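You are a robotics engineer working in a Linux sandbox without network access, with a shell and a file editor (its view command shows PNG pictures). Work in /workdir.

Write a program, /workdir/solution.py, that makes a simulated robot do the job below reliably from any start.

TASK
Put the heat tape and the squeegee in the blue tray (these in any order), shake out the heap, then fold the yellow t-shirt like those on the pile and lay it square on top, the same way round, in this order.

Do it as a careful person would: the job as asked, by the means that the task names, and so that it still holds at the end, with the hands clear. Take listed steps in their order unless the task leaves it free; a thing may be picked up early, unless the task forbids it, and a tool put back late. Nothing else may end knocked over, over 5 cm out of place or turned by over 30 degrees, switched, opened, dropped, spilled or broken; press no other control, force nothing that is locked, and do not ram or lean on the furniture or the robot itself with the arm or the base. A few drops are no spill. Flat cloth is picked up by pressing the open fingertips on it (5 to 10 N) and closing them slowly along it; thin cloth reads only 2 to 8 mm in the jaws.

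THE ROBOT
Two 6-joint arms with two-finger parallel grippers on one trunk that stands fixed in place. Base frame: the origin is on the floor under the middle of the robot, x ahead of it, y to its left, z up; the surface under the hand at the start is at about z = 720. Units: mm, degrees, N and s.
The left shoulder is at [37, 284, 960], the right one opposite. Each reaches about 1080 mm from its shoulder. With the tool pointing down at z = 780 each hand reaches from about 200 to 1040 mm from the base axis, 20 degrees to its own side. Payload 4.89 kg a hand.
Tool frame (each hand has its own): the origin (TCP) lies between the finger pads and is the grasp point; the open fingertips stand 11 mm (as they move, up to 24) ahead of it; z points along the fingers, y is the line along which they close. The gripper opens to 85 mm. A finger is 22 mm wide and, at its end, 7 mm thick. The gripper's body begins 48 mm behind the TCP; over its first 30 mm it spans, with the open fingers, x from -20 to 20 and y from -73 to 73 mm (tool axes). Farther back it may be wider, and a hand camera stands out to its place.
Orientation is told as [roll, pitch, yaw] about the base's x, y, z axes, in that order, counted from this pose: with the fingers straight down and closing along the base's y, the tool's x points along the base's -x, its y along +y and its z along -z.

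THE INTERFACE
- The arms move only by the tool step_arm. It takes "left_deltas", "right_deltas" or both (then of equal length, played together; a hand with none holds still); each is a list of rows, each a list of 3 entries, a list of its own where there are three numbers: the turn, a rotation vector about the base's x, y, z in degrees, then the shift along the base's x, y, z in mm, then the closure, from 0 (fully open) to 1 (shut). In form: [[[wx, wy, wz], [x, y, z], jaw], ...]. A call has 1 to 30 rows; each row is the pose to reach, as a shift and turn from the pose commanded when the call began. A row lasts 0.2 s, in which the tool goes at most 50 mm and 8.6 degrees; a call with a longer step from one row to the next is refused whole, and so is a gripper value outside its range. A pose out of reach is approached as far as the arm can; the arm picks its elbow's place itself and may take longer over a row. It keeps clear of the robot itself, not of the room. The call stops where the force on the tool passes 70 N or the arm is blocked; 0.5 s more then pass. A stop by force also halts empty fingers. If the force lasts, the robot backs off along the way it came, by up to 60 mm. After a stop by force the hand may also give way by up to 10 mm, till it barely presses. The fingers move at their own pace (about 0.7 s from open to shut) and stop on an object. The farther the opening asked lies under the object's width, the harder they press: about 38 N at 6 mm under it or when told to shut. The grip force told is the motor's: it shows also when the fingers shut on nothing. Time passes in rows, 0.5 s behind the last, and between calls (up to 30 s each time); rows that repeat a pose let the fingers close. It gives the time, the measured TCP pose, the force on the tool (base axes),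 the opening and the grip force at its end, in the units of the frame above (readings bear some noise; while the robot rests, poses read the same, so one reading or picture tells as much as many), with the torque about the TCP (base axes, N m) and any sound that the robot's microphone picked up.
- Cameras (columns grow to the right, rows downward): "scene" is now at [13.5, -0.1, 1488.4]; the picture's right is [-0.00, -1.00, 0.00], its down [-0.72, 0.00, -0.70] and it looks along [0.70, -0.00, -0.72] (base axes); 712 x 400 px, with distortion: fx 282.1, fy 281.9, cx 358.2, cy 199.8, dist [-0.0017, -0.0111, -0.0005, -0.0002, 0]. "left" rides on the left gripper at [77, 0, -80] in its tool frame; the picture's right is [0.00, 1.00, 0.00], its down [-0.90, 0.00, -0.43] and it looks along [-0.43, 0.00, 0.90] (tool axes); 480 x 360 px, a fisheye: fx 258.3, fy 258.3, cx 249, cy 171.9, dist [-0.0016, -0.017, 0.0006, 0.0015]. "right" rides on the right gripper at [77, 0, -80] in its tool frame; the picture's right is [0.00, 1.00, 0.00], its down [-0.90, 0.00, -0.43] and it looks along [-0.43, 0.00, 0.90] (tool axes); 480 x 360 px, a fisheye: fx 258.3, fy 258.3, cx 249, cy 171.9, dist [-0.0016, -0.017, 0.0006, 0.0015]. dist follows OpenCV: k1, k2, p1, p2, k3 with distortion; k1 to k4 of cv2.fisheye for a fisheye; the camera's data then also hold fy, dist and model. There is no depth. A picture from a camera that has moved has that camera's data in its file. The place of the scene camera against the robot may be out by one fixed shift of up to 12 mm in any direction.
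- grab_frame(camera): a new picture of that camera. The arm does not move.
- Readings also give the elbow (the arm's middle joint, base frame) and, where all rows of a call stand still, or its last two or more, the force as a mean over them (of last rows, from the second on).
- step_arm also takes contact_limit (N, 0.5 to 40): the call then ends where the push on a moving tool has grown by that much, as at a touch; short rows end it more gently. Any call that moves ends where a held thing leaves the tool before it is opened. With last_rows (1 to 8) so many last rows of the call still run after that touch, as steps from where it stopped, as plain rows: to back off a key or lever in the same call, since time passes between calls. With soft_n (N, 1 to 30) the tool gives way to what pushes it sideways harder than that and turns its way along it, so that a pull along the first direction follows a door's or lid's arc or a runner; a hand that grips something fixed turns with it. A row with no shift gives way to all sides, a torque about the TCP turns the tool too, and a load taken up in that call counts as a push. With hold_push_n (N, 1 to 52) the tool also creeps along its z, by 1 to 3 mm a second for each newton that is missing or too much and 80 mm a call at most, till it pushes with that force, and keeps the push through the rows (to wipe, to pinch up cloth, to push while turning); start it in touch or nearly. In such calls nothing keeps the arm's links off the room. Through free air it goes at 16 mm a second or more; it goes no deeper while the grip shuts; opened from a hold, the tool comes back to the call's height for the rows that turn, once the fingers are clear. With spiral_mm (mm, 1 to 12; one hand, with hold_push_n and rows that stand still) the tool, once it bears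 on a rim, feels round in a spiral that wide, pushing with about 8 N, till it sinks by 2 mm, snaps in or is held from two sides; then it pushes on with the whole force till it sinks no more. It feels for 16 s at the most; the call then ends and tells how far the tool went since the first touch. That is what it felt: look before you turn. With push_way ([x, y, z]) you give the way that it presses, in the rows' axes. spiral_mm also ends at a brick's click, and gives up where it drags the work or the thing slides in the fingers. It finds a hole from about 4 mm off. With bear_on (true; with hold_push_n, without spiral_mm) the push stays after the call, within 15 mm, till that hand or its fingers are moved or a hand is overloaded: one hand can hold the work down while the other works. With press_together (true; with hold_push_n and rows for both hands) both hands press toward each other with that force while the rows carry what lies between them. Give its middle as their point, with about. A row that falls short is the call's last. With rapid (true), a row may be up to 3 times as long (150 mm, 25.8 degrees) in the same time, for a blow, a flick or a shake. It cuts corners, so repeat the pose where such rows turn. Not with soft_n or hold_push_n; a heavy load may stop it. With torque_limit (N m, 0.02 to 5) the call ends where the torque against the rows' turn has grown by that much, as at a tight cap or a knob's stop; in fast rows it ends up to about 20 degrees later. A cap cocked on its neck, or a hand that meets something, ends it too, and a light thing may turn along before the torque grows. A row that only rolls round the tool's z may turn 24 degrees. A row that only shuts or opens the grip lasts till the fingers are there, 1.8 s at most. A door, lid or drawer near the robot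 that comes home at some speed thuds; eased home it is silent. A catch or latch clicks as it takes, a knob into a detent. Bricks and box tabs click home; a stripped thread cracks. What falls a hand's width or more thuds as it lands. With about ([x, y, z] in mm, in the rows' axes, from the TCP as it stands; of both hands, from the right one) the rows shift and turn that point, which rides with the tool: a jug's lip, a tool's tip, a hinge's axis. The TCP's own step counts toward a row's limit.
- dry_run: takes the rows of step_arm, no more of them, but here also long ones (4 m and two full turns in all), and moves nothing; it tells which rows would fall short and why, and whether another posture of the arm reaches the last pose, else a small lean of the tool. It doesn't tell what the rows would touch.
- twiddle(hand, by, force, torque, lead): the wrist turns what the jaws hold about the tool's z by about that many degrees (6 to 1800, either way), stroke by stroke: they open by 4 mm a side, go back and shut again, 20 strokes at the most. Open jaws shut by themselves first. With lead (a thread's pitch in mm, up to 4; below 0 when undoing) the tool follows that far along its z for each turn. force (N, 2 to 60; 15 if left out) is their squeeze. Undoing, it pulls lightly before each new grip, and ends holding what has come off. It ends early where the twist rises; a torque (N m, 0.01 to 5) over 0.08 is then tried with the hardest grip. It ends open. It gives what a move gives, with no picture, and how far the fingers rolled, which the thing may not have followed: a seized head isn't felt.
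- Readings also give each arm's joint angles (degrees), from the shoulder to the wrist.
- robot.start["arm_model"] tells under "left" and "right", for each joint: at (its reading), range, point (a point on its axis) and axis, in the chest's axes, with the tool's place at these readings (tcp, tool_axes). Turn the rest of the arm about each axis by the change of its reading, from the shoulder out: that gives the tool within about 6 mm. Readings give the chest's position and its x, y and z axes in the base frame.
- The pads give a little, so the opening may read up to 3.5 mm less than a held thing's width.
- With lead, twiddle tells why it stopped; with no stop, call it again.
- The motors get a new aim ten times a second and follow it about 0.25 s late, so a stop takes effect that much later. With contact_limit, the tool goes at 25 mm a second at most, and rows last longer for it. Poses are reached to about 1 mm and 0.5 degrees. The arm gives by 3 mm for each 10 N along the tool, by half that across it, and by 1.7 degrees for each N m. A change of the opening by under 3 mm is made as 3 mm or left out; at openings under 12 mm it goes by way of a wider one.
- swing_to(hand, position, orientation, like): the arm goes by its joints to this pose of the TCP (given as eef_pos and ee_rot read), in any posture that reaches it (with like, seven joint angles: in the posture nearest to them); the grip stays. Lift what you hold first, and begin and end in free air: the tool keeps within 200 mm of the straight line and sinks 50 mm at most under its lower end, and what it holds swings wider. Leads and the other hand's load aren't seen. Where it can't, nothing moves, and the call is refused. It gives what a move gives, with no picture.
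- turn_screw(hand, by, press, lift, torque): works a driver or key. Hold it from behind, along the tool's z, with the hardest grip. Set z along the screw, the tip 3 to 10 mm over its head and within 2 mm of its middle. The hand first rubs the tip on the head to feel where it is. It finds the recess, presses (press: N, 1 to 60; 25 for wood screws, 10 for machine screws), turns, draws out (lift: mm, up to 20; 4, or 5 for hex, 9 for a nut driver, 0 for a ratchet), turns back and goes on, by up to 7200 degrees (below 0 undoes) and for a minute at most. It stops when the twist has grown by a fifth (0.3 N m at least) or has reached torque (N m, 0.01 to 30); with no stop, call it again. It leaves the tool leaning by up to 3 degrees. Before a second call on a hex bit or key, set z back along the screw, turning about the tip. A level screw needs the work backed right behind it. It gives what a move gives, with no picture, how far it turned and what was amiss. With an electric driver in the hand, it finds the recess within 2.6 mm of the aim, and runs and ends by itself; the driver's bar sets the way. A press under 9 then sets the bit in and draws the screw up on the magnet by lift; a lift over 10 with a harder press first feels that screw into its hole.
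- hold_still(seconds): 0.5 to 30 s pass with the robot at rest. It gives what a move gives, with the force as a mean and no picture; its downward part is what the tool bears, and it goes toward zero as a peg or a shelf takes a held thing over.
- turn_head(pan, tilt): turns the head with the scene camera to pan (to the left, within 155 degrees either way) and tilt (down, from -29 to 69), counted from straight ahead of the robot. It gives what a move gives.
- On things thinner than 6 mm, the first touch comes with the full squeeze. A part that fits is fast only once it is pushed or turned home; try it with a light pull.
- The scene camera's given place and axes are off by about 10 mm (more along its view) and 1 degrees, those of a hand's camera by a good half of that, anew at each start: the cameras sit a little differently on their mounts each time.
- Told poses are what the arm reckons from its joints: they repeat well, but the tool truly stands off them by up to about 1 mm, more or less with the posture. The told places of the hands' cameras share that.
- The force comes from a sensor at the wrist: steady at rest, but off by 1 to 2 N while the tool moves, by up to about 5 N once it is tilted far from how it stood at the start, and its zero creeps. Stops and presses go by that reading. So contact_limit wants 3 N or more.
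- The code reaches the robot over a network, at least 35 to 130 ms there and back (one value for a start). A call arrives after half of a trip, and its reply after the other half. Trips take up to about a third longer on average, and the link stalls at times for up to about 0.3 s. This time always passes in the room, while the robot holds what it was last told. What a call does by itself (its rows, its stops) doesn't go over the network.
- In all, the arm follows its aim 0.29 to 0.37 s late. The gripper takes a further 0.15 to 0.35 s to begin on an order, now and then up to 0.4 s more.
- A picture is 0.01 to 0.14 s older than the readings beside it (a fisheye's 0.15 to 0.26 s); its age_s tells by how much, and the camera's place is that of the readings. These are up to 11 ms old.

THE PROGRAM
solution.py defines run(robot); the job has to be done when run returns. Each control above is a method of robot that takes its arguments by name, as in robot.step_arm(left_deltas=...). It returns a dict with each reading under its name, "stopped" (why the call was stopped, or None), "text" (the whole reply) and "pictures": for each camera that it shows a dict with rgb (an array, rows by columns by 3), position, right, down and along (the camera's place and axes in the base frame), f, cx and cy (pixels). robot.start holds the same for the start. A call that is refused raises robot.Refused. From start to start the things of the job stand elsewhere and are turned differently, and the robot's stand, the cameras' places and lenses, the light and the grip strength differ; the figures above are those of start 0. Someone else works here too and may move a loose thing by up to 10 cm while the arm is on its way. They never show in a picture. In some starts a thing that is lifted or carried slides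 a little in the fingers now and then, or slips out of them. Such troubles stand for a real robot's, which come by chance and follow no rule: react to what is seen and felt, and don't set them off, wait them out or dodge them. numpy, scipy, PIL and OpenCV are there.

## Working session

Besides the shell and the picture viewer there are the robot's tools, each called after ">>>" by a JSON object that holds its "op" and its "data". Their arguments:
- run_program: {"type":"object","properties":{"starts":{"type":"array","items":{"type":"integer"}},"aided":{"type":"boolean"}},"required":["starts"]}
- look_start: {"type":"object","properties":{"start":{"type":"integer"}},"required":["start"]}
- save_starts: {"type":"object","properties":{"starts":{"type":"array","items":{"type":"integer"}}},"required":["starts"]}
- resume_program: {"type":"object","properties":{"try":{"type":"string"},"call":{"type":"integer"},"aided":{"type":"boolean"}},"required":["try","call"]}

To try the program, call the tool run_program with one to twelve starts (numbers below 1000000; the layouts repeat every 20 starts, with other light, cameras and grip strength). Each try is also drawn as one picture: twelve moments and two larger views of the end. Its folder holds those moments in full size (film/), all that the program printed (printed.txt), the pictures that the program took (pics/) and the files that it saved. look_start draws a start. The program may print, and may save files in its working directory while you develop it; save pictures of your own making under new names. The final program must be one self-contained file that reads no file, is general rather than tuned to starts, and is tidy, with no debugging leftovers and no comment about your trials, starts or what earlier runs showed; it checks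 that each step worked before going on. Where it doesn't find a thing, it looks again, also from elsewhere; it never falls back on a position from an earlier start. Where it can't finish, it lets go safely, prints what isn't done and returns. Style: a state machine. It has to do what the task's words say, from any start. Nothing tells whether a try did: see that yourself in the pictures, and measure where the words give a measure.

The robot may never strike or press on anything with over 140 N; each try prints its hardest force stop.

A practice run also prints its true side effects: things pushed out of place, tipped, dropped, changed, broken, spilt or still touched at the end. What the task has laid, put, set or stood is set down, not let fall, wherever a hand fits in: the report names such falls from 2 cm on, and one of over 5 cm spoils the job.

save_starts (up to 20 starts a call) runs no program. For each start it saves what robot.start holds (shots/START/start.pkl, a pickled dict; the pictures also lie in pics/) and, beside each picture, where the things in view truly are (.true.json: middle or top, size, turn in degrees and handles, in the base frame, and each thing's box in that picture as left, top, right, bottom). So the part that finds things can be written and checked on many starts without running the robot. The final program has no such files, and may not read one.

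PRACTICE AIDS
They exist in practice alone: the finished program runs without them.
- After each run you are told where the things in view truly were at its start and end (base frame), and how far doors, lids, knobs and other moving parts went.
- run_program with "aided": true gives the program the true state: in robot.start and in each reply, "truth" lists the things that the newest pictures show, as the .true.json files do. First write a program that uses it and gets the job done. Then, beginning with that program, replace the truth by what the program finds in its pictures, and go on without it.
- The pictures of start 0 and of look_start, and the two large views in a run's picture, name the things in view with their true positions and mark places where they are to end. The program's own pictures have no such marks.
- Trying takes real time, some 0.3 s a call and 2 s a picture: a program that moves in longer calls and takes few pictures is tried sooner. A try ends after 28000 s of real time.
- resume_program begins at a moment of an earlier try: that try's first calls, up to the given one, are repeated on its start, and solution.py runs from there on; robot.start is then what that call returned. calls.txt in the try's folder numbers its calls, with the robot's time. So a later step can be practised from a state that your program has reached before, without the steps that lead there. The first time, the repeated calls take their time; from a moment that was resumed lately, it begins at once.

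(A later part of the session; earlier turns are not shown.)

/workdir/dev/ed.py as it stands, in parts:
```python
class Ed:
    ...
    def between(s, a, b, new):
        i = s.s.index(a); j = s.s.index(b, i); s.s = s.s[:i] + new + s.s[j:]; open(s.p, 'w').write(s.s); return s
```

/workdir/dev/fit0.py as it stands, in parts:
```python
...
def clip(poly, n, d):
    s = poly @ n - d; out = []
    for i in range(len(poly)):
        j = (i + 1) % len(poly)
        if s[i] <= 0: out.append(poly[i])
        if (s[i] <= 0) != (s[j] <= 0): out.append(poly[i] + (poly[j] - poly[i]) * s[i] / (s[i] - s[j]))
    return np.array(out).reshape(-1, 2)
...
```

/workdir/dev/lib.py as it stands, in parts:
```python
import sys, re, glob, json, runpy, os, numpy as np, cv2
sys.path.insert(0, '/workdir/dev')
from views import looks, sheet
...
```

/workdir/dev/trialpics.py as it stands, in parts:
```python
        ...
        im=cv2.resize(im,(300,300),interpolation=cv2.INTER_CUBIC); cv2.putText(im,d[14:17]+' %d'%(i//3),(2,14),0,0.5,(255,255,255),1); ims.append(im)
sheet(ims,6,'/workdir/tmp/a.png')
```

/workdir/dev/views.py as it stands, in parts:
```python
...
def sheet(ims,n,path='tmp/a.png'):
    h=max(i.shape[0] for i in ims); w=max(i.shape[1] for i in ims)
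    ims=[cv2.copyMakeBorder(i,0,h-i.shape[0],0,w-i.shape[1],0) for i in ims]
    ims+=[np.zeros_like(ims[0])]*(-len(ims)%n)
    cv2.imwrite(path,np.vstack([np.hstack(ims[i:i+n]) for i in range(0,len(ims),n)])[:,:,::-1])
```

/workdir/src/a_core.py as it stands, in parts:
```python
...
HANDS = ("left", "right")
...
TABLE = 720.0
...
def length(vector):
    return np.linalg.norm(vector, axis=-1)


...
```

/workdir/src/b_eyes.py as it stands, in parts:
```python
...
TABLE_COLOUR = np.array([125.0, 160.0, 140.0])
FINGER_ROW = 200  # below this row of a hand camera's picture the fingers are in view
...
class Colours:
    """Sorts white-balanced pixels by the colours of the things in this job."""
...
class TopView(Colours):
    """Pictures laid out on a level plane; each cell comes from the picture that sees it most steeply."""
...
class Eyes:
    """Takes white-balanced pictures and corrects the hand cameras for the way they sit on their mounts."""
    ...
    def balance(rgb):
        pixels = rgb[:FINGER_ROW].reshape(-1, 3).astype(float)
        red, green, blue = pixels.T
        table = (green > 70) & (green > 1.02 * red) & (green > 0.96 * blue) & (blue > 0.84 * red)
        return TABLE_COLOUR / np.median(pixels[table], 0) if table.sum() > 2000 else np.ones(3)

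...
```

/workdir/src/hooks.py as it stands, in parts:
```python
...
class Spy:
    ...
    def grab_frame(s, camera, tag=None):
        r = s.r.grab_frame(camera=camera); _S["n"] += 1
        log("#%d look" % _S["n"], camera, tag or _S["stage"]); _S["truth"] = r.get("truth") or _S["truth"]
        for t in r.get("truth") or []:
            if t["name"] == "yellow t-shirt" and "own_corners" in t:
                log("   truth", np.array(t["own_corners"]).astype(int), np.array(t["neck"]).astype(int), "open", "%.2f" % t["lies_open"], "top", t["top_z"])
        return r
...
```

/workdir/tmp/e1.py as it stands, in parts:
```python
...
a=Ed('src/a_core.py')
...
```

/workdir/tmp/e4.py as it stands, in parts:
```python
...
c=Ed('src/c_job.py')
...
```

View /workdir/runs/023_start226/film.png

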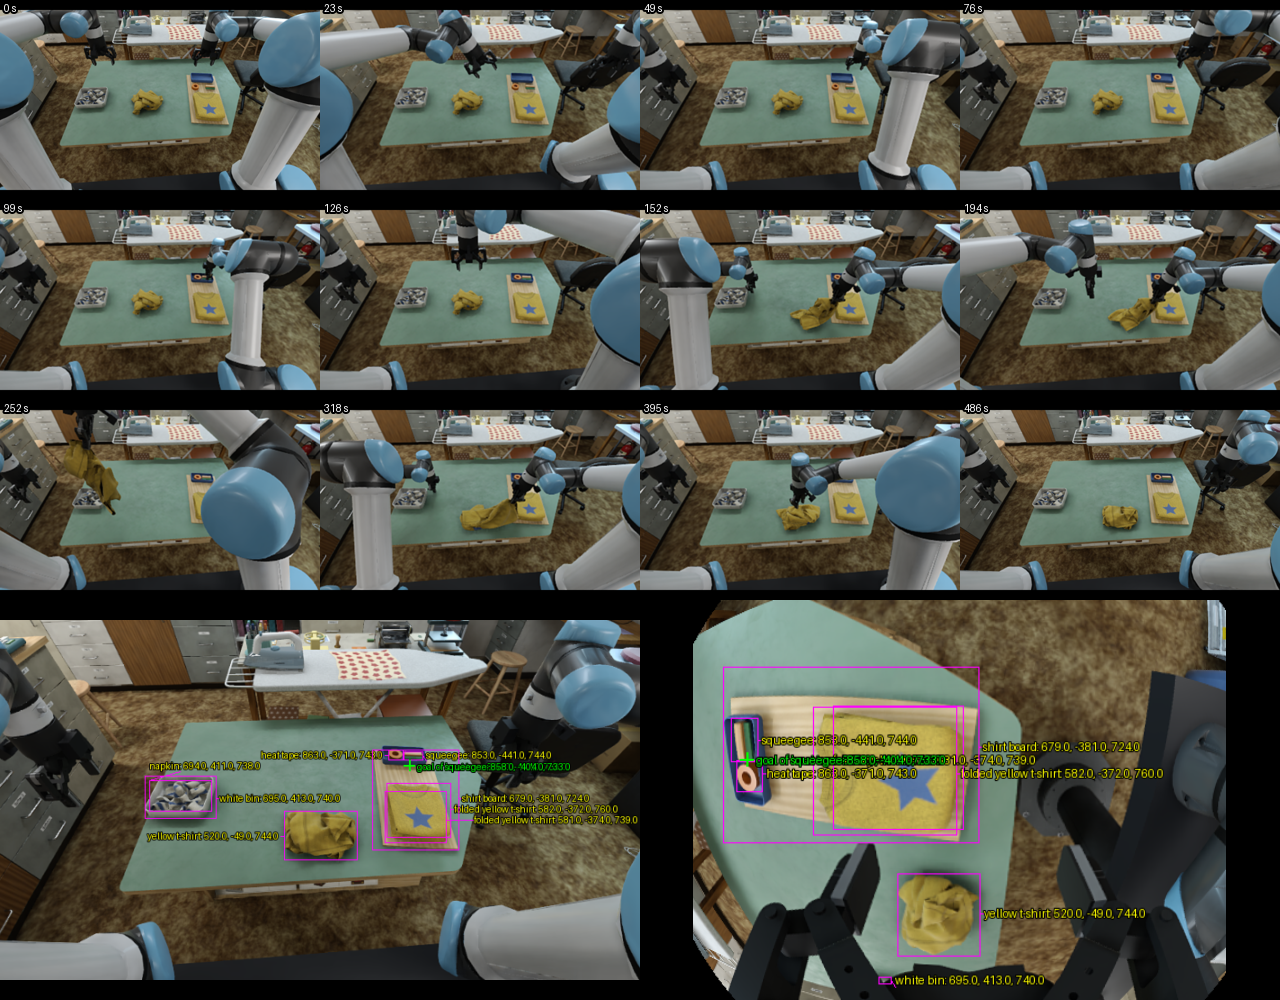

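```bash
cd /workdir && sed -n '118,280p' runs/023_start226/calls.txt | cut -c1-170; ls runs/023_start226/pics | grep png | tail -40 | tr '\n' ' '; ls runs/023_start226/film
```

```text
118 172.4 s step_arm
119 174.0 s step_arm
120 175.4 s step_arm
121 183.8 s step_arm
122 186.4 s step_arm
123 190.2 s step_arm
124 193.9 s step_arm
125 194.0 s grab_frame
126 194.3 s dry_run
127 197.5 s step_arm
128 199.1 s step_arm
129 200.4 s step_arm
130 213.8 s step_arm
131 216.0 s step_arm
132 218.4 s step_arm
133 220.2 s step_arm
134 221.5 s step_arm
135 222.7 s step_arm
136 225.2 s step_arm
137 227.8 s step_arm
138 228.8 s step_arm
139 229.8 s step_arm
140 230.8 s step_arm
141 231.7 s step_arm
142 234.3 s step_arm
143 234.4 s grab_frame
144 236.2 s step_arm
145 236.3 s grab_frame
146 238.5 s step_arm
147 239.8 s step_arm
148 245.6 s step_arm
149 249.0 s step_arm
150 251.5 s step_arm
151 255.3 s step_arm
152 255.4 s grab_frame
153 255.7 s dry_run
154 258.9 s step_arm
155 260.4 s step_arm
156 261.8 s step_arm
157 270.6 s step_arm
158 272.8 s step_arm
159 274.9 s step_arm
160 276.7 s step_arm
161 278.1 s step_arm
162 279.2 s step_arm
163 281.8 s step_arm
164 284.4 s step_arm
165 285.4 s step_arm
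166 286.3 s step_arm
167 287.3 s step_arm
168 288.3 s step_arm
169 290.9 s step_arm
170 291.0 s grab_frame
171 292.8 s step_arm
172 292.9 s grab_frame
173 295.1 s step_arm
174 296.4 s step_arm
175 299.0 s step_arm
176 302.3 s step_arm
177 304.9 s step_arm
178 308.7 s step_arm
179 308.8 s grab_frame
180 309.1 s dry_run
181 312.2 s step_arm
182 313.8 s step_arm
183 315.2 s step_arm
184 318.3 s step_arm
185 320.5 s step_arm
186 322.7 s step_arm
187 324.6 s step_arm
188 326.0 s step_arm
189 327.2 s step_arm
190 329.8 s step_arm
191 332.4 s step_arm
192 333.3 s step_arm
193 334.3 s step_arm
194 335.2 s step_arm
195 336.2 s step_arm
196 338.9 s step_arm
197 339.0 s grab_frame
198 340.8 s step_arm
199 340.9 s grab_frame
200 343.0 s step_arm
201 344.4 s step_arm
202 350.1 s step_arm
203 353.5 s step_arm
204 356.1 s step_arm
205 359.9 s step_arm
206 360.0 s grab_frame
207 360.2 s dry_run
208 363.4 s step_arm
209 365.0 s step_arm
210 366.4 s step_arm
211 369.5 s step_arm
212 371.7 s step_arm
213 374.5 s step_arm
214 376.2 s step_arm
215 377.6 s step_arm
216 378.8 s step_arm
217 381.4 s step_arm
218 383.9 s step_arm
219 384.9 s step_arm
220 385.9 s step_arm
221 386.8 s step_arm
222 387.8 s step_arm
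223 390.4 s step_arm
224 390.5 s grab_frame
225 392.3 s step_arm
226 392.4 s grab_frame
227 394.5 s step_arm
228 395.9 s step_arm
229 401.7 s step_arm
230 405.0 s step_arm
231 407.6 s step_arm
232 411.4 s step_arm
233 411.5 s grab_frame
234 411.8 s dry_run
235 414.9 s step_arm
236 416.5 s step_arm
237 417.9 s step_arm
238 422.1 s step_arm
239 424.3 s step_arm
240 426.6 s step_arm
241 428.4 s step_arm
242 429.8 s step_arm
243 430.9 s step_arm
244 433.5 s step_arm
245 436.1 s step_arm
246 437.1 s step_arm
247 438.0 s step_arm
248 439.0 s step_arm
249 440.0 s step_arm
250 442.6 s step_arm
251 442.7 s grab_frame
252 444.5 s step_arm
253 444.6 s grab_frame
254 446.8 s step_arm
255 448.2 s step_arm
256 449.7 s step_arm
257 453.1 s step_arm
258 455.7 s step_arm
259 459.5 s step_arm
260 459.6 s grab_frame
261 459.9 s dry_run
262 463.1 s step_arm
263 464.6 s step_arm
264 466.0 s step_arm
265 468.1 s step_arm
266 470.2 s step_arm
267 472.2 s step_arm
268 474.0 s step_arm
269 475.3 s step_arm
270 476.6 s step_arm
271 479.2 s step_arm
272 481.8 s step_arm
273 482.7 s step_arm
274 483.7 s step_arm
275 484.7 s step_arm
276 485.6 s step_arm
061_right.png 064_right.png 066_right.png 068_right.png 071_right.png 073_right.png 075_right.png 078_right.png 080_right.png 091_right.png 094_right.png 096_right.png 098_right.png 101_right.png 103_right.png 105_right.png 108_right.png 110_right.png 112_right.png 115_right.png 117_right.png 119_right.png 128_left.png 140_left.png 152_left.png 172_right.png 174_right.png 183_left.png 203_right.png 205_right.png 213_left.png 233_right.png 235_right.png 243_left.png 262_right.png 264_right.png 272_left.png 292_right.png 294_right.png 301_left.png 00_0s.png
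01_23s.png
02_49s.png
03_76s.png
04_99s.png
05_126s.png
06_152s.png
07_194s.png
08_252s.png
09_318s.png
10_395s.png
11_486s.png
```

```bash
cd /workdir && sed -n '92,119p' runs/023_start226/calls.txt | tr '\n' ';'; cat dev/views.py | head -40; cd dev && cat > fin.py <<'EOF'
import lib
from lib import *
lib.errors = lambda d: {k: np.zeros(6) for k in ('scene', 'left', 'right')}
EOF
cat > /workdir/tmp/t1.py <<'EOF'
import sys; sys.path.insert(0,'/workdir/dev')
from fin import *
d='/workdir/runs/023_start226/pics/'
ims=[]
for n in '128_left 140_left 152_left 183_left 213_left 243_left 272_left 301_left 174_right 205_right 235_right 264_right'.split():
    im=cv2.imread(d+n+'.png')[:,:,::-1].copy()
    cv2.putText(im,n,(5,20),0,0.7,(255,255,255),2)
    ims.append(cv2.resize(im,(400,300)))
rows=[np.hstack(ims[i:i+4]) for i in range(0,12,4)]
cv2.imwrite('/workdir/tmp/a.png',np.vstack(rows)[:,:,::-1])
EOF
python3 /workdir/tmp/t1.py
```

```text
92 123.9 s step_arm;93 124.0 s grab_frame;94 125.7 s step_arm;95 125.8 s grab_frame;96 127.8 s step_arm;97 127.9 s grab_frame;98 129.7 s step_arm;99 129.8 s grab_frame;100 131.9 s step_arm;101 133.2 s step_arm;102 139.0 s step_arm;103 142.3 s step_arm;104 144.9 s step_arm;105 148.7 s step_arm;106 148.8 s grab_frame;107 149.1 s dry_run;108 152.3 s step_arm;109 153.9 s step_arm;110 155.2 s step_arm;111 156.6 s step_arm;112 159.3 s step_arm;113 161.3 s step_arm;114 165.1 s step_arm;115 168.8 s step_arm;116 168.9 s grab_frame;117 169.2 s dry_run;118 172.4 s step_arm;119 174.0 s step_arm;import sys,re,glob; sys.path.insert(0,'/workdir/dev')
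from cam import *
def looks(d):
    out=[]; L=open(d+'/log.txt').read().split('\n')
    for i,l in enumerate(L):
        m=re.match(r'#(\d+) look (\w+) ?(.*)',l)
        if m:
            tr=None
            if L[i+1].startswith('   truth'):
                v=[int(x) for x in re.findall(r'-?\d+',L[i+1].split('open')[0])]; tr=np.array(v).reshape(5,3)
            out.append([m.group(2),m.group(3),tr,None])
    for cam in ('scene','left','right'):
        fs=sorted(glob.glob(f'{d}/pics/*_{cam}.png'))[1:]
        for o,f in zip([o for o in out if o[0]==cam],fs): o[3]=f
    return out
def tile(o,res=1.6,box=(380,1000,-240,340),z=724):
    p=load(o[3]); im=ortho(p,z,*box,res=res).copy()
    if o[2] is not None:
        for k,(q,n) in enumerate(zip(o[2],'HHSSN')):
            c=(int((box[3]-q[1])/res),int((box[1]-q[0])/res)); cv2.circle(im,c,2,(255,0,0),-1); cv2.putText(im,n,(c[0]+3,c[1]),0,0.4,(255,0,0),1)
    cv2.putText(im,o[3].split('/')[1]+' '+o[3][-12:-4]+' '+o[1],(2,12),0,0.4,(0,0,0),1)
    return im
def sheet(ims,n,path='tmp/a.png'):
    h=max(i.shape[0] for i in ims); w=max(i.shape[1] for i in ims)
    ims=[cv2.copyMakeBorder(i,0,h-i.shape[0],0,w-i.shape[1],0) for i in ims]
    ims+=[np.zeros_like(ims[0])]*(-len(ims)%n)
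    cv2.imwrite(path,np.vstack([np.hstack(ims[i:i+n]) for i in range(0,len(ims),n)])[:,:,::-1])
```

View /workdir/tmp/a.png

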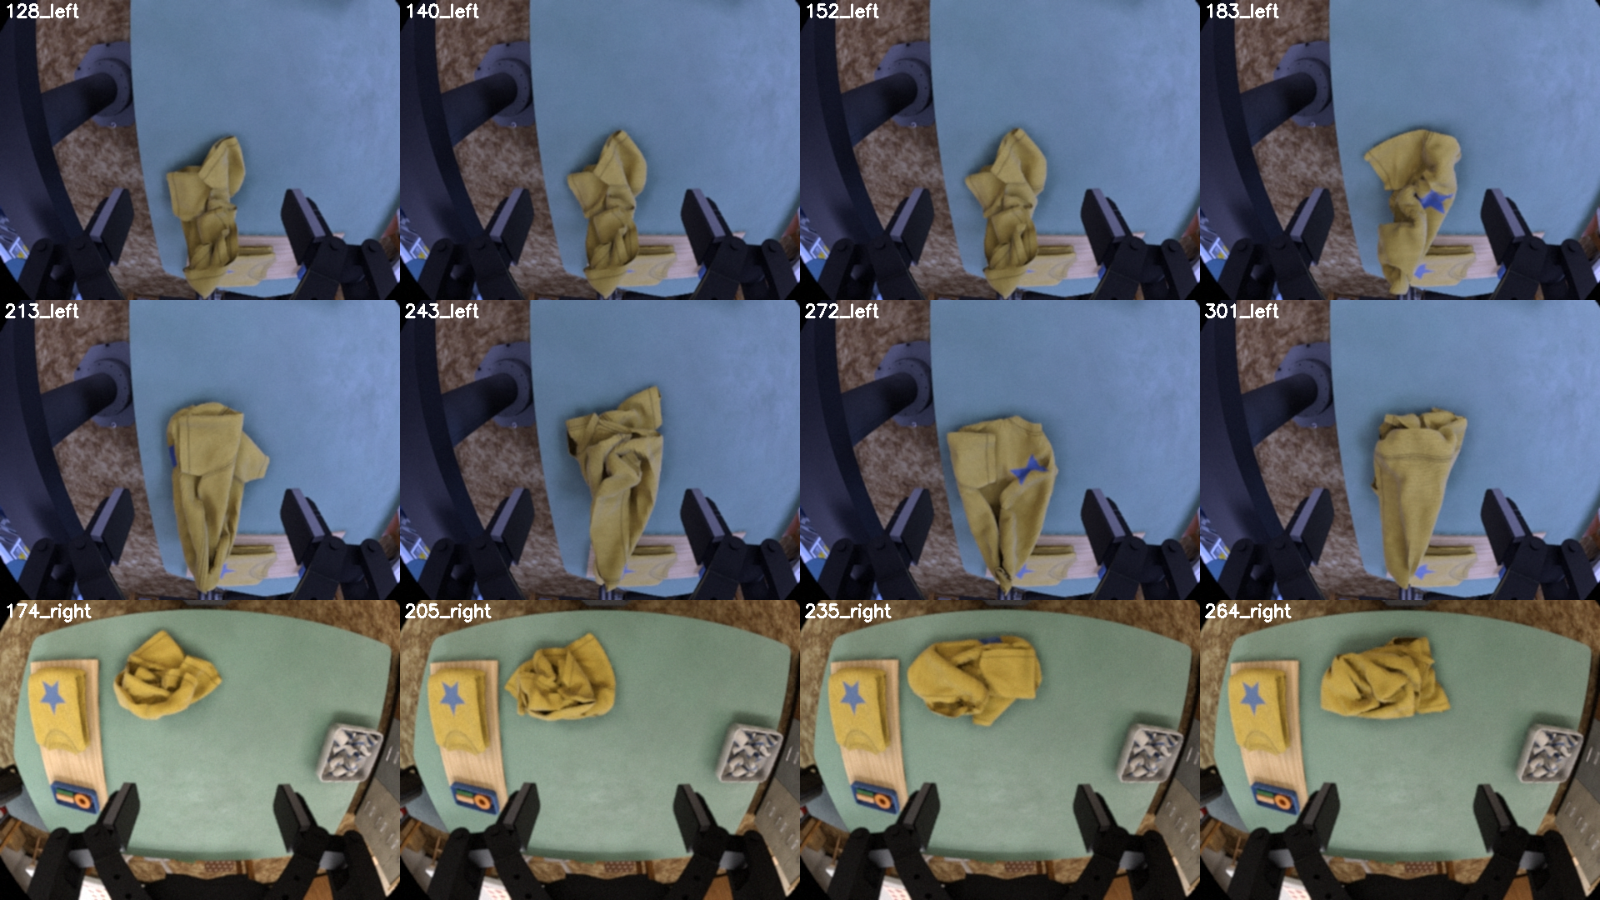

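```bash
cd /workdir && cat > tmp/t2.py <<'EOF'
import sys; sys.path.insert(0,'/workdir/dev')
from fin import *
d='/workdir/runs/023_start226/pics/'
rgb=cv2.imread(d+'000_left.png')[:,:,::-1]
print('gain',Eyes.balance(rgb))
px=rgb[:200].reshape(-1,3).astype(float); r,g,b=px.T
t=(g>70)&(g>1.02*r)&(g>0.96*b)&(b>0.84*r); print(t.sum(), np.median(px[t],0) if t.sum() else None)
ims=[rgb.copy()]
m=np.zeros(rgb.shape[:2],bool); m[:200]=t.reshape(200,-1); im=rgb.copy(); im[m]=(255,0,0); ims.append(im)
for n in ('128_left','213_left'):
    p=pic(d+n+'.png'); c=Colours(p['rgb']); im=np.clip(p['rgb'],0,255).astype(np.uint8); ims.append(im.copy()); im[c.blue]=(255,0,255); ims.append(im)
    raw=cv2.imread(d+n+'.png')[:,:,::-1]; print(raw[60,300],raw[100,400],raw[200,260])
sheet(ims,3,'/workdir/tmp/a.png')
EOF
python3 tmp/t2.py
```

```text
gain [1. 1. 1.]
127 [100. 105. 104.]
[100 125 161] [109 133 177] [148 135  92]
[105 132 171] [117 142 189] [137 121  80]
```

View /workdir/tmp/a.png

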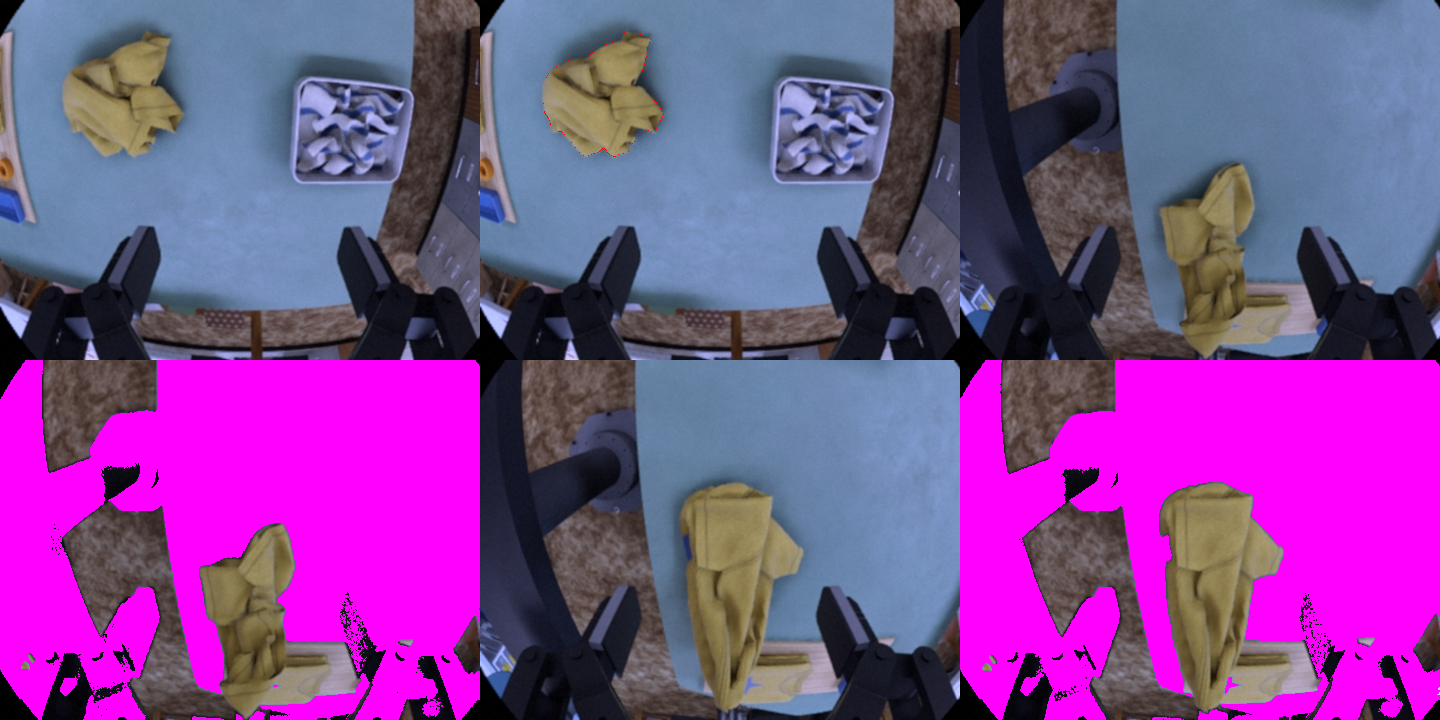

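```bash
cd /workdir && ls shots | tr '\n' ' '; ls shots/100 shots/100/pics; cat > tmp/t3.py <<'EOF'
import sys; sys.path.insert(0,'/workdir/dev')
from fin import *
def load(path):
    raw=json.load(open(path[:-4]+'.json')); rgb=cv2.imread(path)[:,:,::-1]
    return {**raw,'rgb':rgb.astype(np.float32),'position':np.array(raw['position'],float),'axes':np.array([raw['right'],raw['down'],raw['along']],float)}
def new(p, tol=0.1):
    view=TopView([p],TABLE,(730,0),(300,450),8.0)
    px=view.rgb[view.seen]+1
    hues=np.log(px[:,::2]/px[:,1:2]); alike=cdist(hues,hues)<tol
    best=alike[alike.sum(1).argmax()]
    # second mode
    rest=alike[~best][:,~best]
    far=length(hues[~best]-np.median(hues[best],0))>0.25
    second=rest[far].sum(1).max() if far.any() else 0
    return TABLE_COLOUR/np.median(px[best],0), len(px), best.mean(), second/len(px)
fs=sorted(glob.glob('/workdir/shots/*/pics/*_left.png')+glob.glob('/workdir/shots/*/pics/*_right.png'))
fs+=sorted(f for r in ('018','019','023') for c in ('left','right') for f in glob.glob(f'/workdir/runs/{r}_start*/pics/000_{c}.png'))
R=[]
for f in fs:
    p=load(f); old=Eyes.balance(p['rgb']); g,n,share,sec=new(p)
    R.append((f.split('/')[3],f.split('_')[-1][:-4],old,g,n,share,sec))
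print(len(R))
G=np.array([r[3] for r in R]); O=np.array([r[2] for r in R])
print('cast r/g',np.percentile(G[:,0]/G[:,1],[0,5,50,95,100]).round(2),'b/g',np.percentile(G[:,2]/G[:,1],[0,5,50,95,100]).round(2),'g',np.percentile(G[:,1],[0,5,50,95,100]).round(2))
print('n',np.percentile([r[4] for r in R],[0,5,50]),'share',np.percentile([r[5] for r in R],[0,5,50]).round(2),'second/share',np.percentile([r[6]/r[5] for r in R],[50,95,100]).round(2))
D=np.abs(np.log((G/G[:,1:2])/(O/O[:,1:2]))).max(1)
print('diff',np.percentile(D,[50,90,95,99]).round(3))
for i in np.argsort(-D)[:14]: r=R[i]; print(r[0],r[1],r[2].round(2),r[3].round(2),r[4],round(r[5],2),round(r[6],2))
EOF
python3 tmp/t3.py
```

```text
0 1 10 100 101 102 103 104 105 106 107 108 109 11 110 111 112 113 114 115 116 117 118 119 12 120 121 122 123 124 125 126 127 128 129 13 130 131 132 133 134 135 136 137 138 139 14 15 16 17 18 19 2 3 4 5 6 7 8 9 shots/100:
pics
start.pkl

shots/100/pics:
000_left.json
000_left.png
000_left.true.json
000_right.json
000_right.png
000_right.true.json
000_scene.json
000_scene.png
000_scene.true.json
192
cast r/g [0.85 0.88 0.94 1.   1.13] b/g [0.68 0.93 0.99 1.04 1.11] g [0.75 0.83 1.01 1.21 1.31]
n [ 448.   2484.35 3341.  ] share [0.3  0.45 0.62] second/share [0.24 0.67 0.86]
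diff [0.005 0.01  0.013 0.021]
023_start226 left [1. 1. 1.] [1.15 1.17 0.8 ] 3967 0.71 0.09
16 right [0.93 0.95 0.93] [0.88 0.93 0.9 ] 3562 0.51 0.2
023_start235 right [1.15 1.2  1.14] [1.19 1.22 1.16] 2721 0.42 0.33
4 right [0.71 0.81 0.8 ] [0.68 0.79 0.77] 448 0.3 0.24
8 right [1.15 1.17 1.17] [1.12 1.15 1.13] 3755 0.56 0.2
115 right [1.13 1.18 1.17] [1.1  1.15 1.13] 2923 0.49 0.2
12 right [0.96 1.02 1.01] [1.04 1.09 1.09] 2419 0.42 0.31
132 right [0.98 1.07 1.09] [0.94 1.03 1.03] 2792 0.47 0.25
019_start219 right [1.16 1.18 1.19] [1.13 1.15 1.15] 2917 0.47 0.19
11 left [1.06 1.1  1.16] [1.02 1.07 1.12] 4641 0.68 0.07
023_start228 right [1.05 1.07 1.05] [1.01 1.04 1.01] 3655 0.55 0.21
018_start200 right [1.16 1.11 1.02] [1.18 1.12 1.03] 3036 0.46 0.29
124 right [1.02 1.09 1.09] [1.   1.08 1.07] 2831 0.45 0.22
109 right [1.04 1.04 0.97] [1.08 1.07 1.  ] 2119 0.43 0.34
```

```bash
cd /workdir && cat > tmp/t4.py <<'EOF'
import sys; sys.path.insert(0,'/workdir/dev')
from fin import *
def new(rgb):
    pixels = rgb[:FINGER_ROW].reshape(-1, 3) + 1.0
    pixels = pixels[pixels[:, 1] > 0.5 * np.percentile(pixels[:, 1], 75)]
    redness = pixels[:, 0] / pixels[:, 1]
    low, high = np.percentile(redness, (10, 25))
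    gain = TABLE_COLOUR / np.median(pixels[(redness >= low) & (redness <= high)], 0)
    for _ in range(2):
        red, green, blue = (pixels * gain).T
        table = (green > 1.02 * red) & (green > 0.96 * blue) & (blue > 0.84 * red)
        gain = TABLE_COLOUR / np.median(pixels[table], 0)
    return gain, table.mean()
fs=sorted(glob.glob('/workdir/shots/*/pics/*_left.png')+glob.glob('/workdir/shots/*/pics/*_right.png'))
fs+=sorted(f for r in ('018','019','023') for c in ('left','right') for f in glob.glob(f'/workdir/runs/{r}_start*/pics/000_{c}.png'))
rng=np.random.default_rng(0); R=[]; S=[]
for f in fs:
    rgb=cv2.imread(f)[:,:,::-1]; old=Eyes.balance(rgb); g,share=new(rgb)
    R.append((f.split('/')[3],f.split('_')[-1][:-4],old,g,share))
    for k in range(6):
        cast=np.exp(rng.uniform(-0.4,0.4,3)*[1,0.4,1]+rng.uniform(-0.7,0.2))
        g2,_=new(np.clip(rgb*cast,0,255).round())
        e=np.log(g2*cast/g); S.append((np.abs(e-e[1]).max(),R[-1][:2],cast.round(2)))
G=np.array([r[3] for r in R]); O=np.array([r[2] for r in R])
D=np.abs(np.log((G/G[:,1:2])/(O/O[:,1:2]))).max(1)
print('diff',np.percentile(D,[50,90,95,99]).round(3),'share',np.percentile([r[4] for r in R],[0,1,5,50]).round(2))
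for i in np.argsort(-D)[:5]: r=R[i]; print(r[0],r[1],r[2].round(2),r[3].round(2),round(r[4],2))
for i in np.argsort([r[4] for r in R])[:5]: r=R[i]; print('low',r[0],r[1],r[2].round(2),r[3].round(2),round(r[4],2))
S.sort(key=lambda s:-s[0]); print(np.percentile([s[0] for s in S],[50,95,99]).round(3)); [print(s) for s in S[:6]]
EOF
python3 tmp/t4.py
```

```text
diff [0.002 0.009 0.011 0.046] share [0.42 0.43 0.45 0.73]
023_start226 left [1. 1. 1.] [1.16 1.19 0.81] 0.8
4 right [0.71 0.81 0.8 ] [0.82 1.29 1.65] 0.8
122 left [1.23 1.28 1.27] [1.2  1.28 1.26] 0.76
019_start217 left [0.91 0.99 1.  ] [0.89 0.99 0.99] 0.78
018_start209 right [0.77 0.86 0.84] [0.76 0.86 0.85] 0.47
low 109 right [1.04 1.04 0.97] [1.03 1.03 0.97] 0.42
low 12 right [0.96 1.02 1.01] [0.95 1.01 1.  ] 0.42
low 023_start235 right [1.15 1.2  1.14] [1.14 1.19 1.13] 0.43
low 019_start223 right [0.97 1.05 1.04] [0.96 1.04 1.03] 0.43
low 019_start216 right [0.87 0.94 0.91] [0.86 0.94 0.9 ] 0.43
[0.005 0.013 0.028]
(np.float64(0.554072117499412), ('018_start211', 'right'), array([1.56, 1.19, 1.04]))
(np.float64(0.4874780304486194), ('129', 'right'), array([1.53, 1.06, 0.79]))
(np.float64(0.09685831439297907), ('023_start230', 'left'), array([0.99, 1.12, 1.75]))
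(np.float64(0.08179192953353207), ('018_start210', 'right'), array([0.85, 1.03, 1.64]))
(np.float64(0.07458373127259578), ('119', 'right'), array([1.28, 1.04, 1.59]))
(np.float64(0.0734762949206269), ('1', 'right'), array([0.8 , 1.32, 1.73]))
```

```bash
cd /workdir && cat > tmp/t5.py <<'EOF'
import sys; sys.path.insert(0,'/workdir/dev')
from fin import *
ims=[cv2.imread(f)[:,:,::-1] for f in ('/workdir/shots/4/pics/000_right.png','/workdir/shots/4/pics/000_left.png','/workdir/shots/129/pics/000_right.png','/workdir/runs/018_start211/pics/000_right.png','/workdir/shots/109/pics/000_right.png','/workdir/runs/023_start226/pics/000_right.png')]
sheet(ims,3,'/workdir/tmp/a.png')
print(json.load(open('/workdir/shots/4/pics/000_right.json')))
EOF
python3 tmp/t5.py
```

```text
{'position': [299.1, -631.1, 1060.8], 'right': [0.0011, 1.0, -0.0006], 'down': [0.903, -0.0007, 0.4295], 'along': [0.4295, -0.001, -0.903], 'f': 258.3, 'cx': 249.0, 'cy': 171.9, 'fy': 258.3, 'dist': [-0.0016, -0.017, 0.0006, 0.0015], 'model': 'fisheye', 'age_s': 0.232}
```

View /workdir/tmp/a.png

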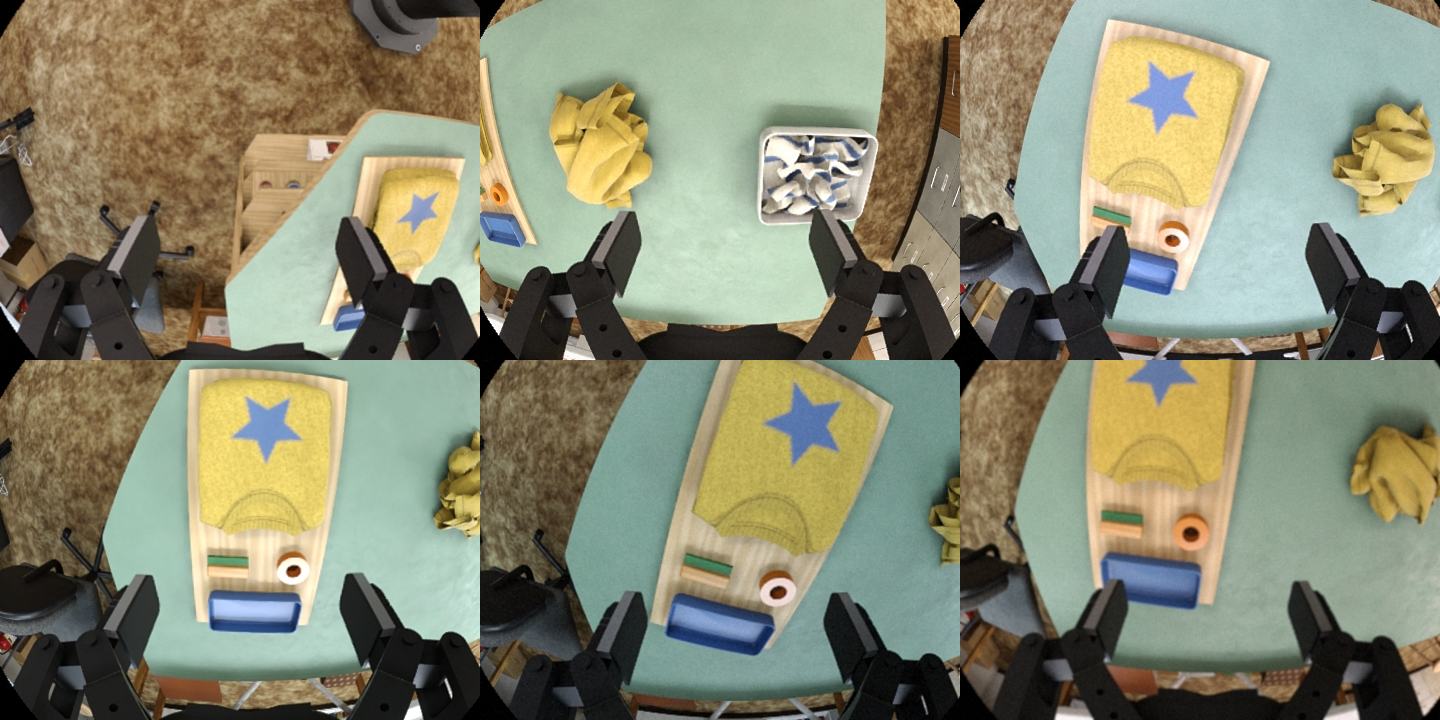

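```bash
cd /workdir && cat > tmp/t4.py <<'EOF'
import sys; sys.path.insert(0,'/workdir/dev')
from fin import *
def new(rgb):
    pixels = rgb[:FINGER_ROW].reshape(-1, 3) + 1.0
    pixels = pixels[pixels[:, 1] > 0.5 * np.percentile(pixels[:, 1], 75)]
    redness = pixels[:, 0] / pixels[:, 1]
    low, high = np.percentile(redness, (10, 25))
    table = (redness >= low) & (redness <= high)
    for _ in range(2):
        red, green, blue = (pixels * TABLE_COLOUR / np.median(pixels[table], 0)).T
        table = (green > 1.02 * red) & (green > 0.96 * blue) & (blue > 0.84 * red)
    return TABLE_COLOUR / np.median(pixels[table], 0), table.mean()
rng=np.random.default_rng(0); ims=[]
for cam in ('left','right'):
    R=[]; S=[]
    for d in sorted(glob.glob('/workdir/runs/01[89]_start*')+glob.glob('/workdir/runs/023_start*')):
        fs=sorted(glob.glob(f'{d}/pics/*_{cam}.png'))
        old=Eyes.balance(cv2.imread(fs[0])[:,:,::-1]); rgb=cv2.imread(fs[1])[:,:,::-1]; g,share=new(rgb)
        R.append((d.split('/')[3],cam,old,g,share))
        for k in range(10):
            cast=np.exp(rng.uniform(-0.4,0.4,3)*[1,0.4,1]+rng.uniform(-0.7,0.2))
            g2,_=new(np.clip(rgb*cast,0,255).round())
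            e=np.log(g2*cast/g); S.append((np.abs(e-e[1]).max(),R[-1][:2],cast.round(2)))
        if d[-3:] in ('226','204','232'): ims.append(np.clip(rgb*g,0,255).astype(np.uint8))
    G=np.array([r[3] for r in R]); O=np.array([r[2] for r in R])
    L=np.log((G/G[:,1:2])/(O/O[:,1:2])); D=np.abs(L).max(1)
    print(cam,'mean',np.median(L,0).round(3),'level',np.percentile(G[:,1]/O[:,1],[0,50,100]).round(2),'diff',np.percentile(D,[50,90,95]).round(3),'share',np.percentile([r[4] for r in R],[0,5,50]).round(2))
    for i in np.argsort(-D)[:4]: r=R[i]; print(r[0],r[1],r[2].round(2),r[3].round(2),round(r[4],2))
    S.sort(key=lambda s:-s[0]); print(np.percentile([s[0] for s in S],[50,95,99]).round(3)); [print(s) for s in S[:3]]
sheet(ims,3,'/workdir/tmp/a.png')
EOF
python3 tmp/t4.py
```

```text
left mean [-0.005  0.    -0.002] level [0.89 0.99 1.24] diff [0.007 0.014 0.02 ] share [0.55 0.56 0.59]
023_start226 left [1. 1. 1.] [1.21 1.24 0.84] 0.63
019_start214 left [1.02 1.12 1.16] [0.98 1.11 1.14] 0.59
023_start234 left [1.29 1.31 1.25] [1.23 1.27 1.21] 0.57
023_start225 left [0.98 1.05 1.07] [0.98 1.05 1.07] 0.59
[0.005 0.014 0.018]
(np.float64(0.07633964734792373), ('018_start200', 'left'), array([1.32, 1.16, 1.79]))
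(np.float64(0.06341785478395812), ('018_start206', 'left'), array([1.57, 1.16, 1.75]))
(np.float64(0.022728564905453996), ('019_start218', 'left'), array([0.38, 0.65, 0.72]))
right mean [ 0.004  0.    -0.012] level [0.81 1.   1.12] diff [0.012 0.02  0.021] share [0.72 0.73 0.75]
019_start219 right [1.16 1.18 1.19] [1.08 1.1  1.09] 0.78
023_start228 right [1.05 1.07 1.05] [0.83 0.86 0.83] 0.75
019_start218 right [1.08 1.08 1.07] [1.1  1.1  1.07] 0.73
023_start224 right [1.03 1.07 1.05] [1.05 1.09 1.05] 0.75
[0.005 0.012 0.016]
(np.float64(0.09724522702565766), ('018_start211', 'right'), array([1.69, 1.26, 0.85]))
(np.float64(0.022000418438266035), ('018_start202', 'right'), array([0.78, 0.62, 0.36]))
(np.float64(0.018584280858609924), ('023_start226', 'right'), array([0.57, 0.74, 1.13]))
```

View /workdir/tmp/a.png

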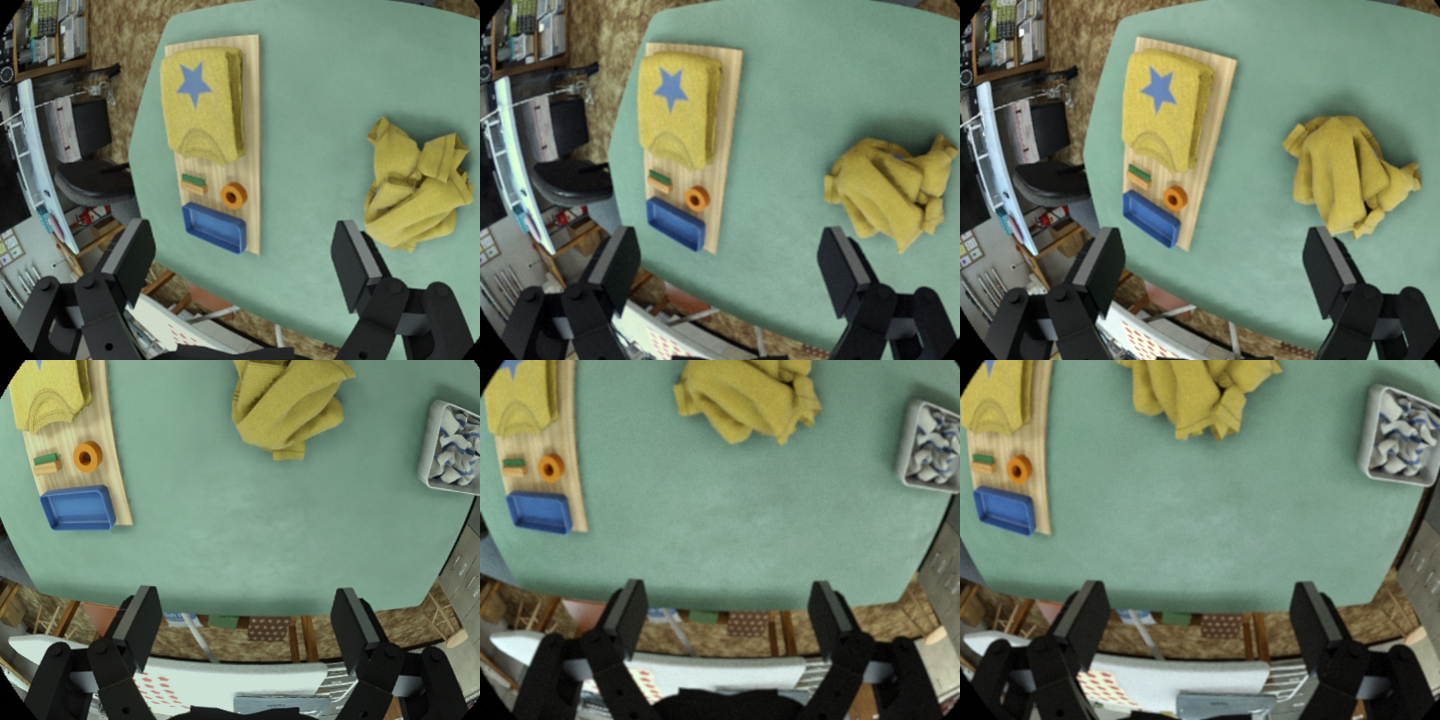

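```bash
cd /workdir && cat > tmp/e5.py <<'EOF'
import sys; sys.path[:0]=['/workdir/dev','/workdir']
from ed import Ed
e=Ed('src/b_eyes.py')
e.between('''        self.error = {camera: np.zeros(6) for camera in robot.start["pictures"]}''','''        picture = {**raw, "rgb"''','''        self.error = {hand: np.zeros(6) for hand in HANDS}
        self.gain = {}

    @staticmethod
    def balance(rgb):
        """The gains that give the table its true colour. It is the least red of the large areas in view."""
        pixels = rgb[:FINGER_ROW].reshape(-1, 3) + 1.0
        pixels = pixels[pixels[:, 1] > 0.5 * np.percentile(pixels[:, 1], 75)]
        table = np.argsort(pixels[:, 0] / pixels[:, 1])[len(pixels) // 10:len(pixels) // 4]
        for _ in range(2):
            red, green, blue = (pixels * TABLE_COLOUR / np.median(pixels[table], 0)).T
            table = (green > 1.02 * red) & (green > 0.96 * blue) & (blue > 0.84 * red)
        return TABLE_COLOUR / np.median(pixels[table], 0)

    def look(self, camera):
        """A new picture. The first one of each camera sets its white balance and has to be taken from high over the table."""
        raw = self.robot.grab_frame(camera=camera)["pictures"][camera]
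        if camera not in self.gain:
            self.gain[camera] = self.balance(raw["rgb"])
''')
EOF
cat dev/ed.py; python3 tmp/e5.py; sed -n '/^class Eyes/,/def calibrate/p' src/b_eyes.py; cat dev/stacks.py
```

```text
class Ed:
    def __init__(s, p): s.p = '/workdir/' + p; s.s = open(s.p).read()
    def __call__(s, a, b):
        assert a in s.s, a
        s.s = s.s.replace(a, b); open(s.p, 'w').write(s.s); return s
    def between(s, a, b, new):
        i = s.s.index(a); j = s.s.index(b, i); s.s = s.s[:i] + new + s.s[j:]; open(s.p, 'w').write(s.s); return s
class Eyes:
    """Takes white-balanced pictures and corrects the hand cameras for the way they sit on their mounts."""

    def __init__(self, robot):
        self.robot = robot
        self.error = {hand: np.zeros(6) for hand in HANDS}
        self.gain = {}

    @staticmethod
    def balance(rgb):
        """The gains that give the table its true colour. It is the least red of the large areas in view."""
        pixels = rgb[:FINGER_ROW].reshape(-1, 3) + 1.0
        pixels = pixels[pixels[:, 1] > 0.5 * np.percentile(pixels[:, 1], 75)]
        table = np.argsort(pixels[:, 0] / pixels[:, 1])[len(pixels) // 10:len(pixels) // 4]
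        for _ in range(2):
            red, green, blue = (pixels * TABLE_COLOUR / np.median(pixels[table], 0)).T
            table = (green > 1.02 * red) & (green > 0.96 * blue) & (blue > 0.84 * red)
        return TABLE_COLOUR / np.median(pixels[table], 0)

    def look(self, camera):
        """A new picture. The first one of each camera sets its white balance and has to be taken from high over the table."""
        raw = self.robot.grab_frame(camera=camera)["pictures"][camera]
        if camera not in self.gain:
            self.gain[camera] = self.balance(raw["rgb"])
        picture = {**raw, "rgb": (raw["rgb"] * self.gain[camera]).astype(np.float32),
                   "position": np.array(raw["position"], float),
                   "axes": np.array([raw["right"], raw["down"], raw["along"]], float)}
        return nudged(picture, self.error[camera])

    def calibrate(self, sightings, guess):
from lib import *
# usage: stacks.py RUN:starts RUN:starts ... -> close views of the final stack
ims=[]
for arg in sys.argv[1:]:
    run, starts = arg.split(':')
    for s in starts.split(','):
        L=[o for o in looks(f'/workdir/runs/{run}_start{s}') if o[3] and o[0]=='right' and o[1] in('stack','check_stack')]
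        if len(L)<2: continue
        a,b=pic([o for o in L if o[1]=="stack"][0][3]),pic(L[-1][3])
        v=TopView([a],757,a['position'][:2]+(25,0),(260,220),1.0); box=box_round(v.xy[blobs(grown(grown(v.yellow,-3),3),20000)[0]])
        ax=np.array([way(box.facing),way(box.facing+90)]); R=box.centre+np.array([(1,1),(1,-1),(-1,-1),(-1,1)])*(box.long/2,box.wide/2)@ax
        v=TopView([b],783,box.centre,(150,130),0.7); b2=box_round(v.xy[blobs(grown(grown(v.yellow,-3),3),20000)[0]])
        ims.append(draw(v,[R],[] if L[-1][2] is None else list(zip(L[-1][2],'HHSSN')),text=f'{run}/{s} {b2.long:.0f}x{b2.wide:.0f} {(b2.centre-box.centre).round()} {b2.facing-box.facing:.0f} out {outside(box,v.xy[blobs(grown(grown(v.yellow,-3),3),20000)[0]]).max():.0f}'))
sheet(ims,min(len(ims),6),'/workdir/tmp/a.png')
```

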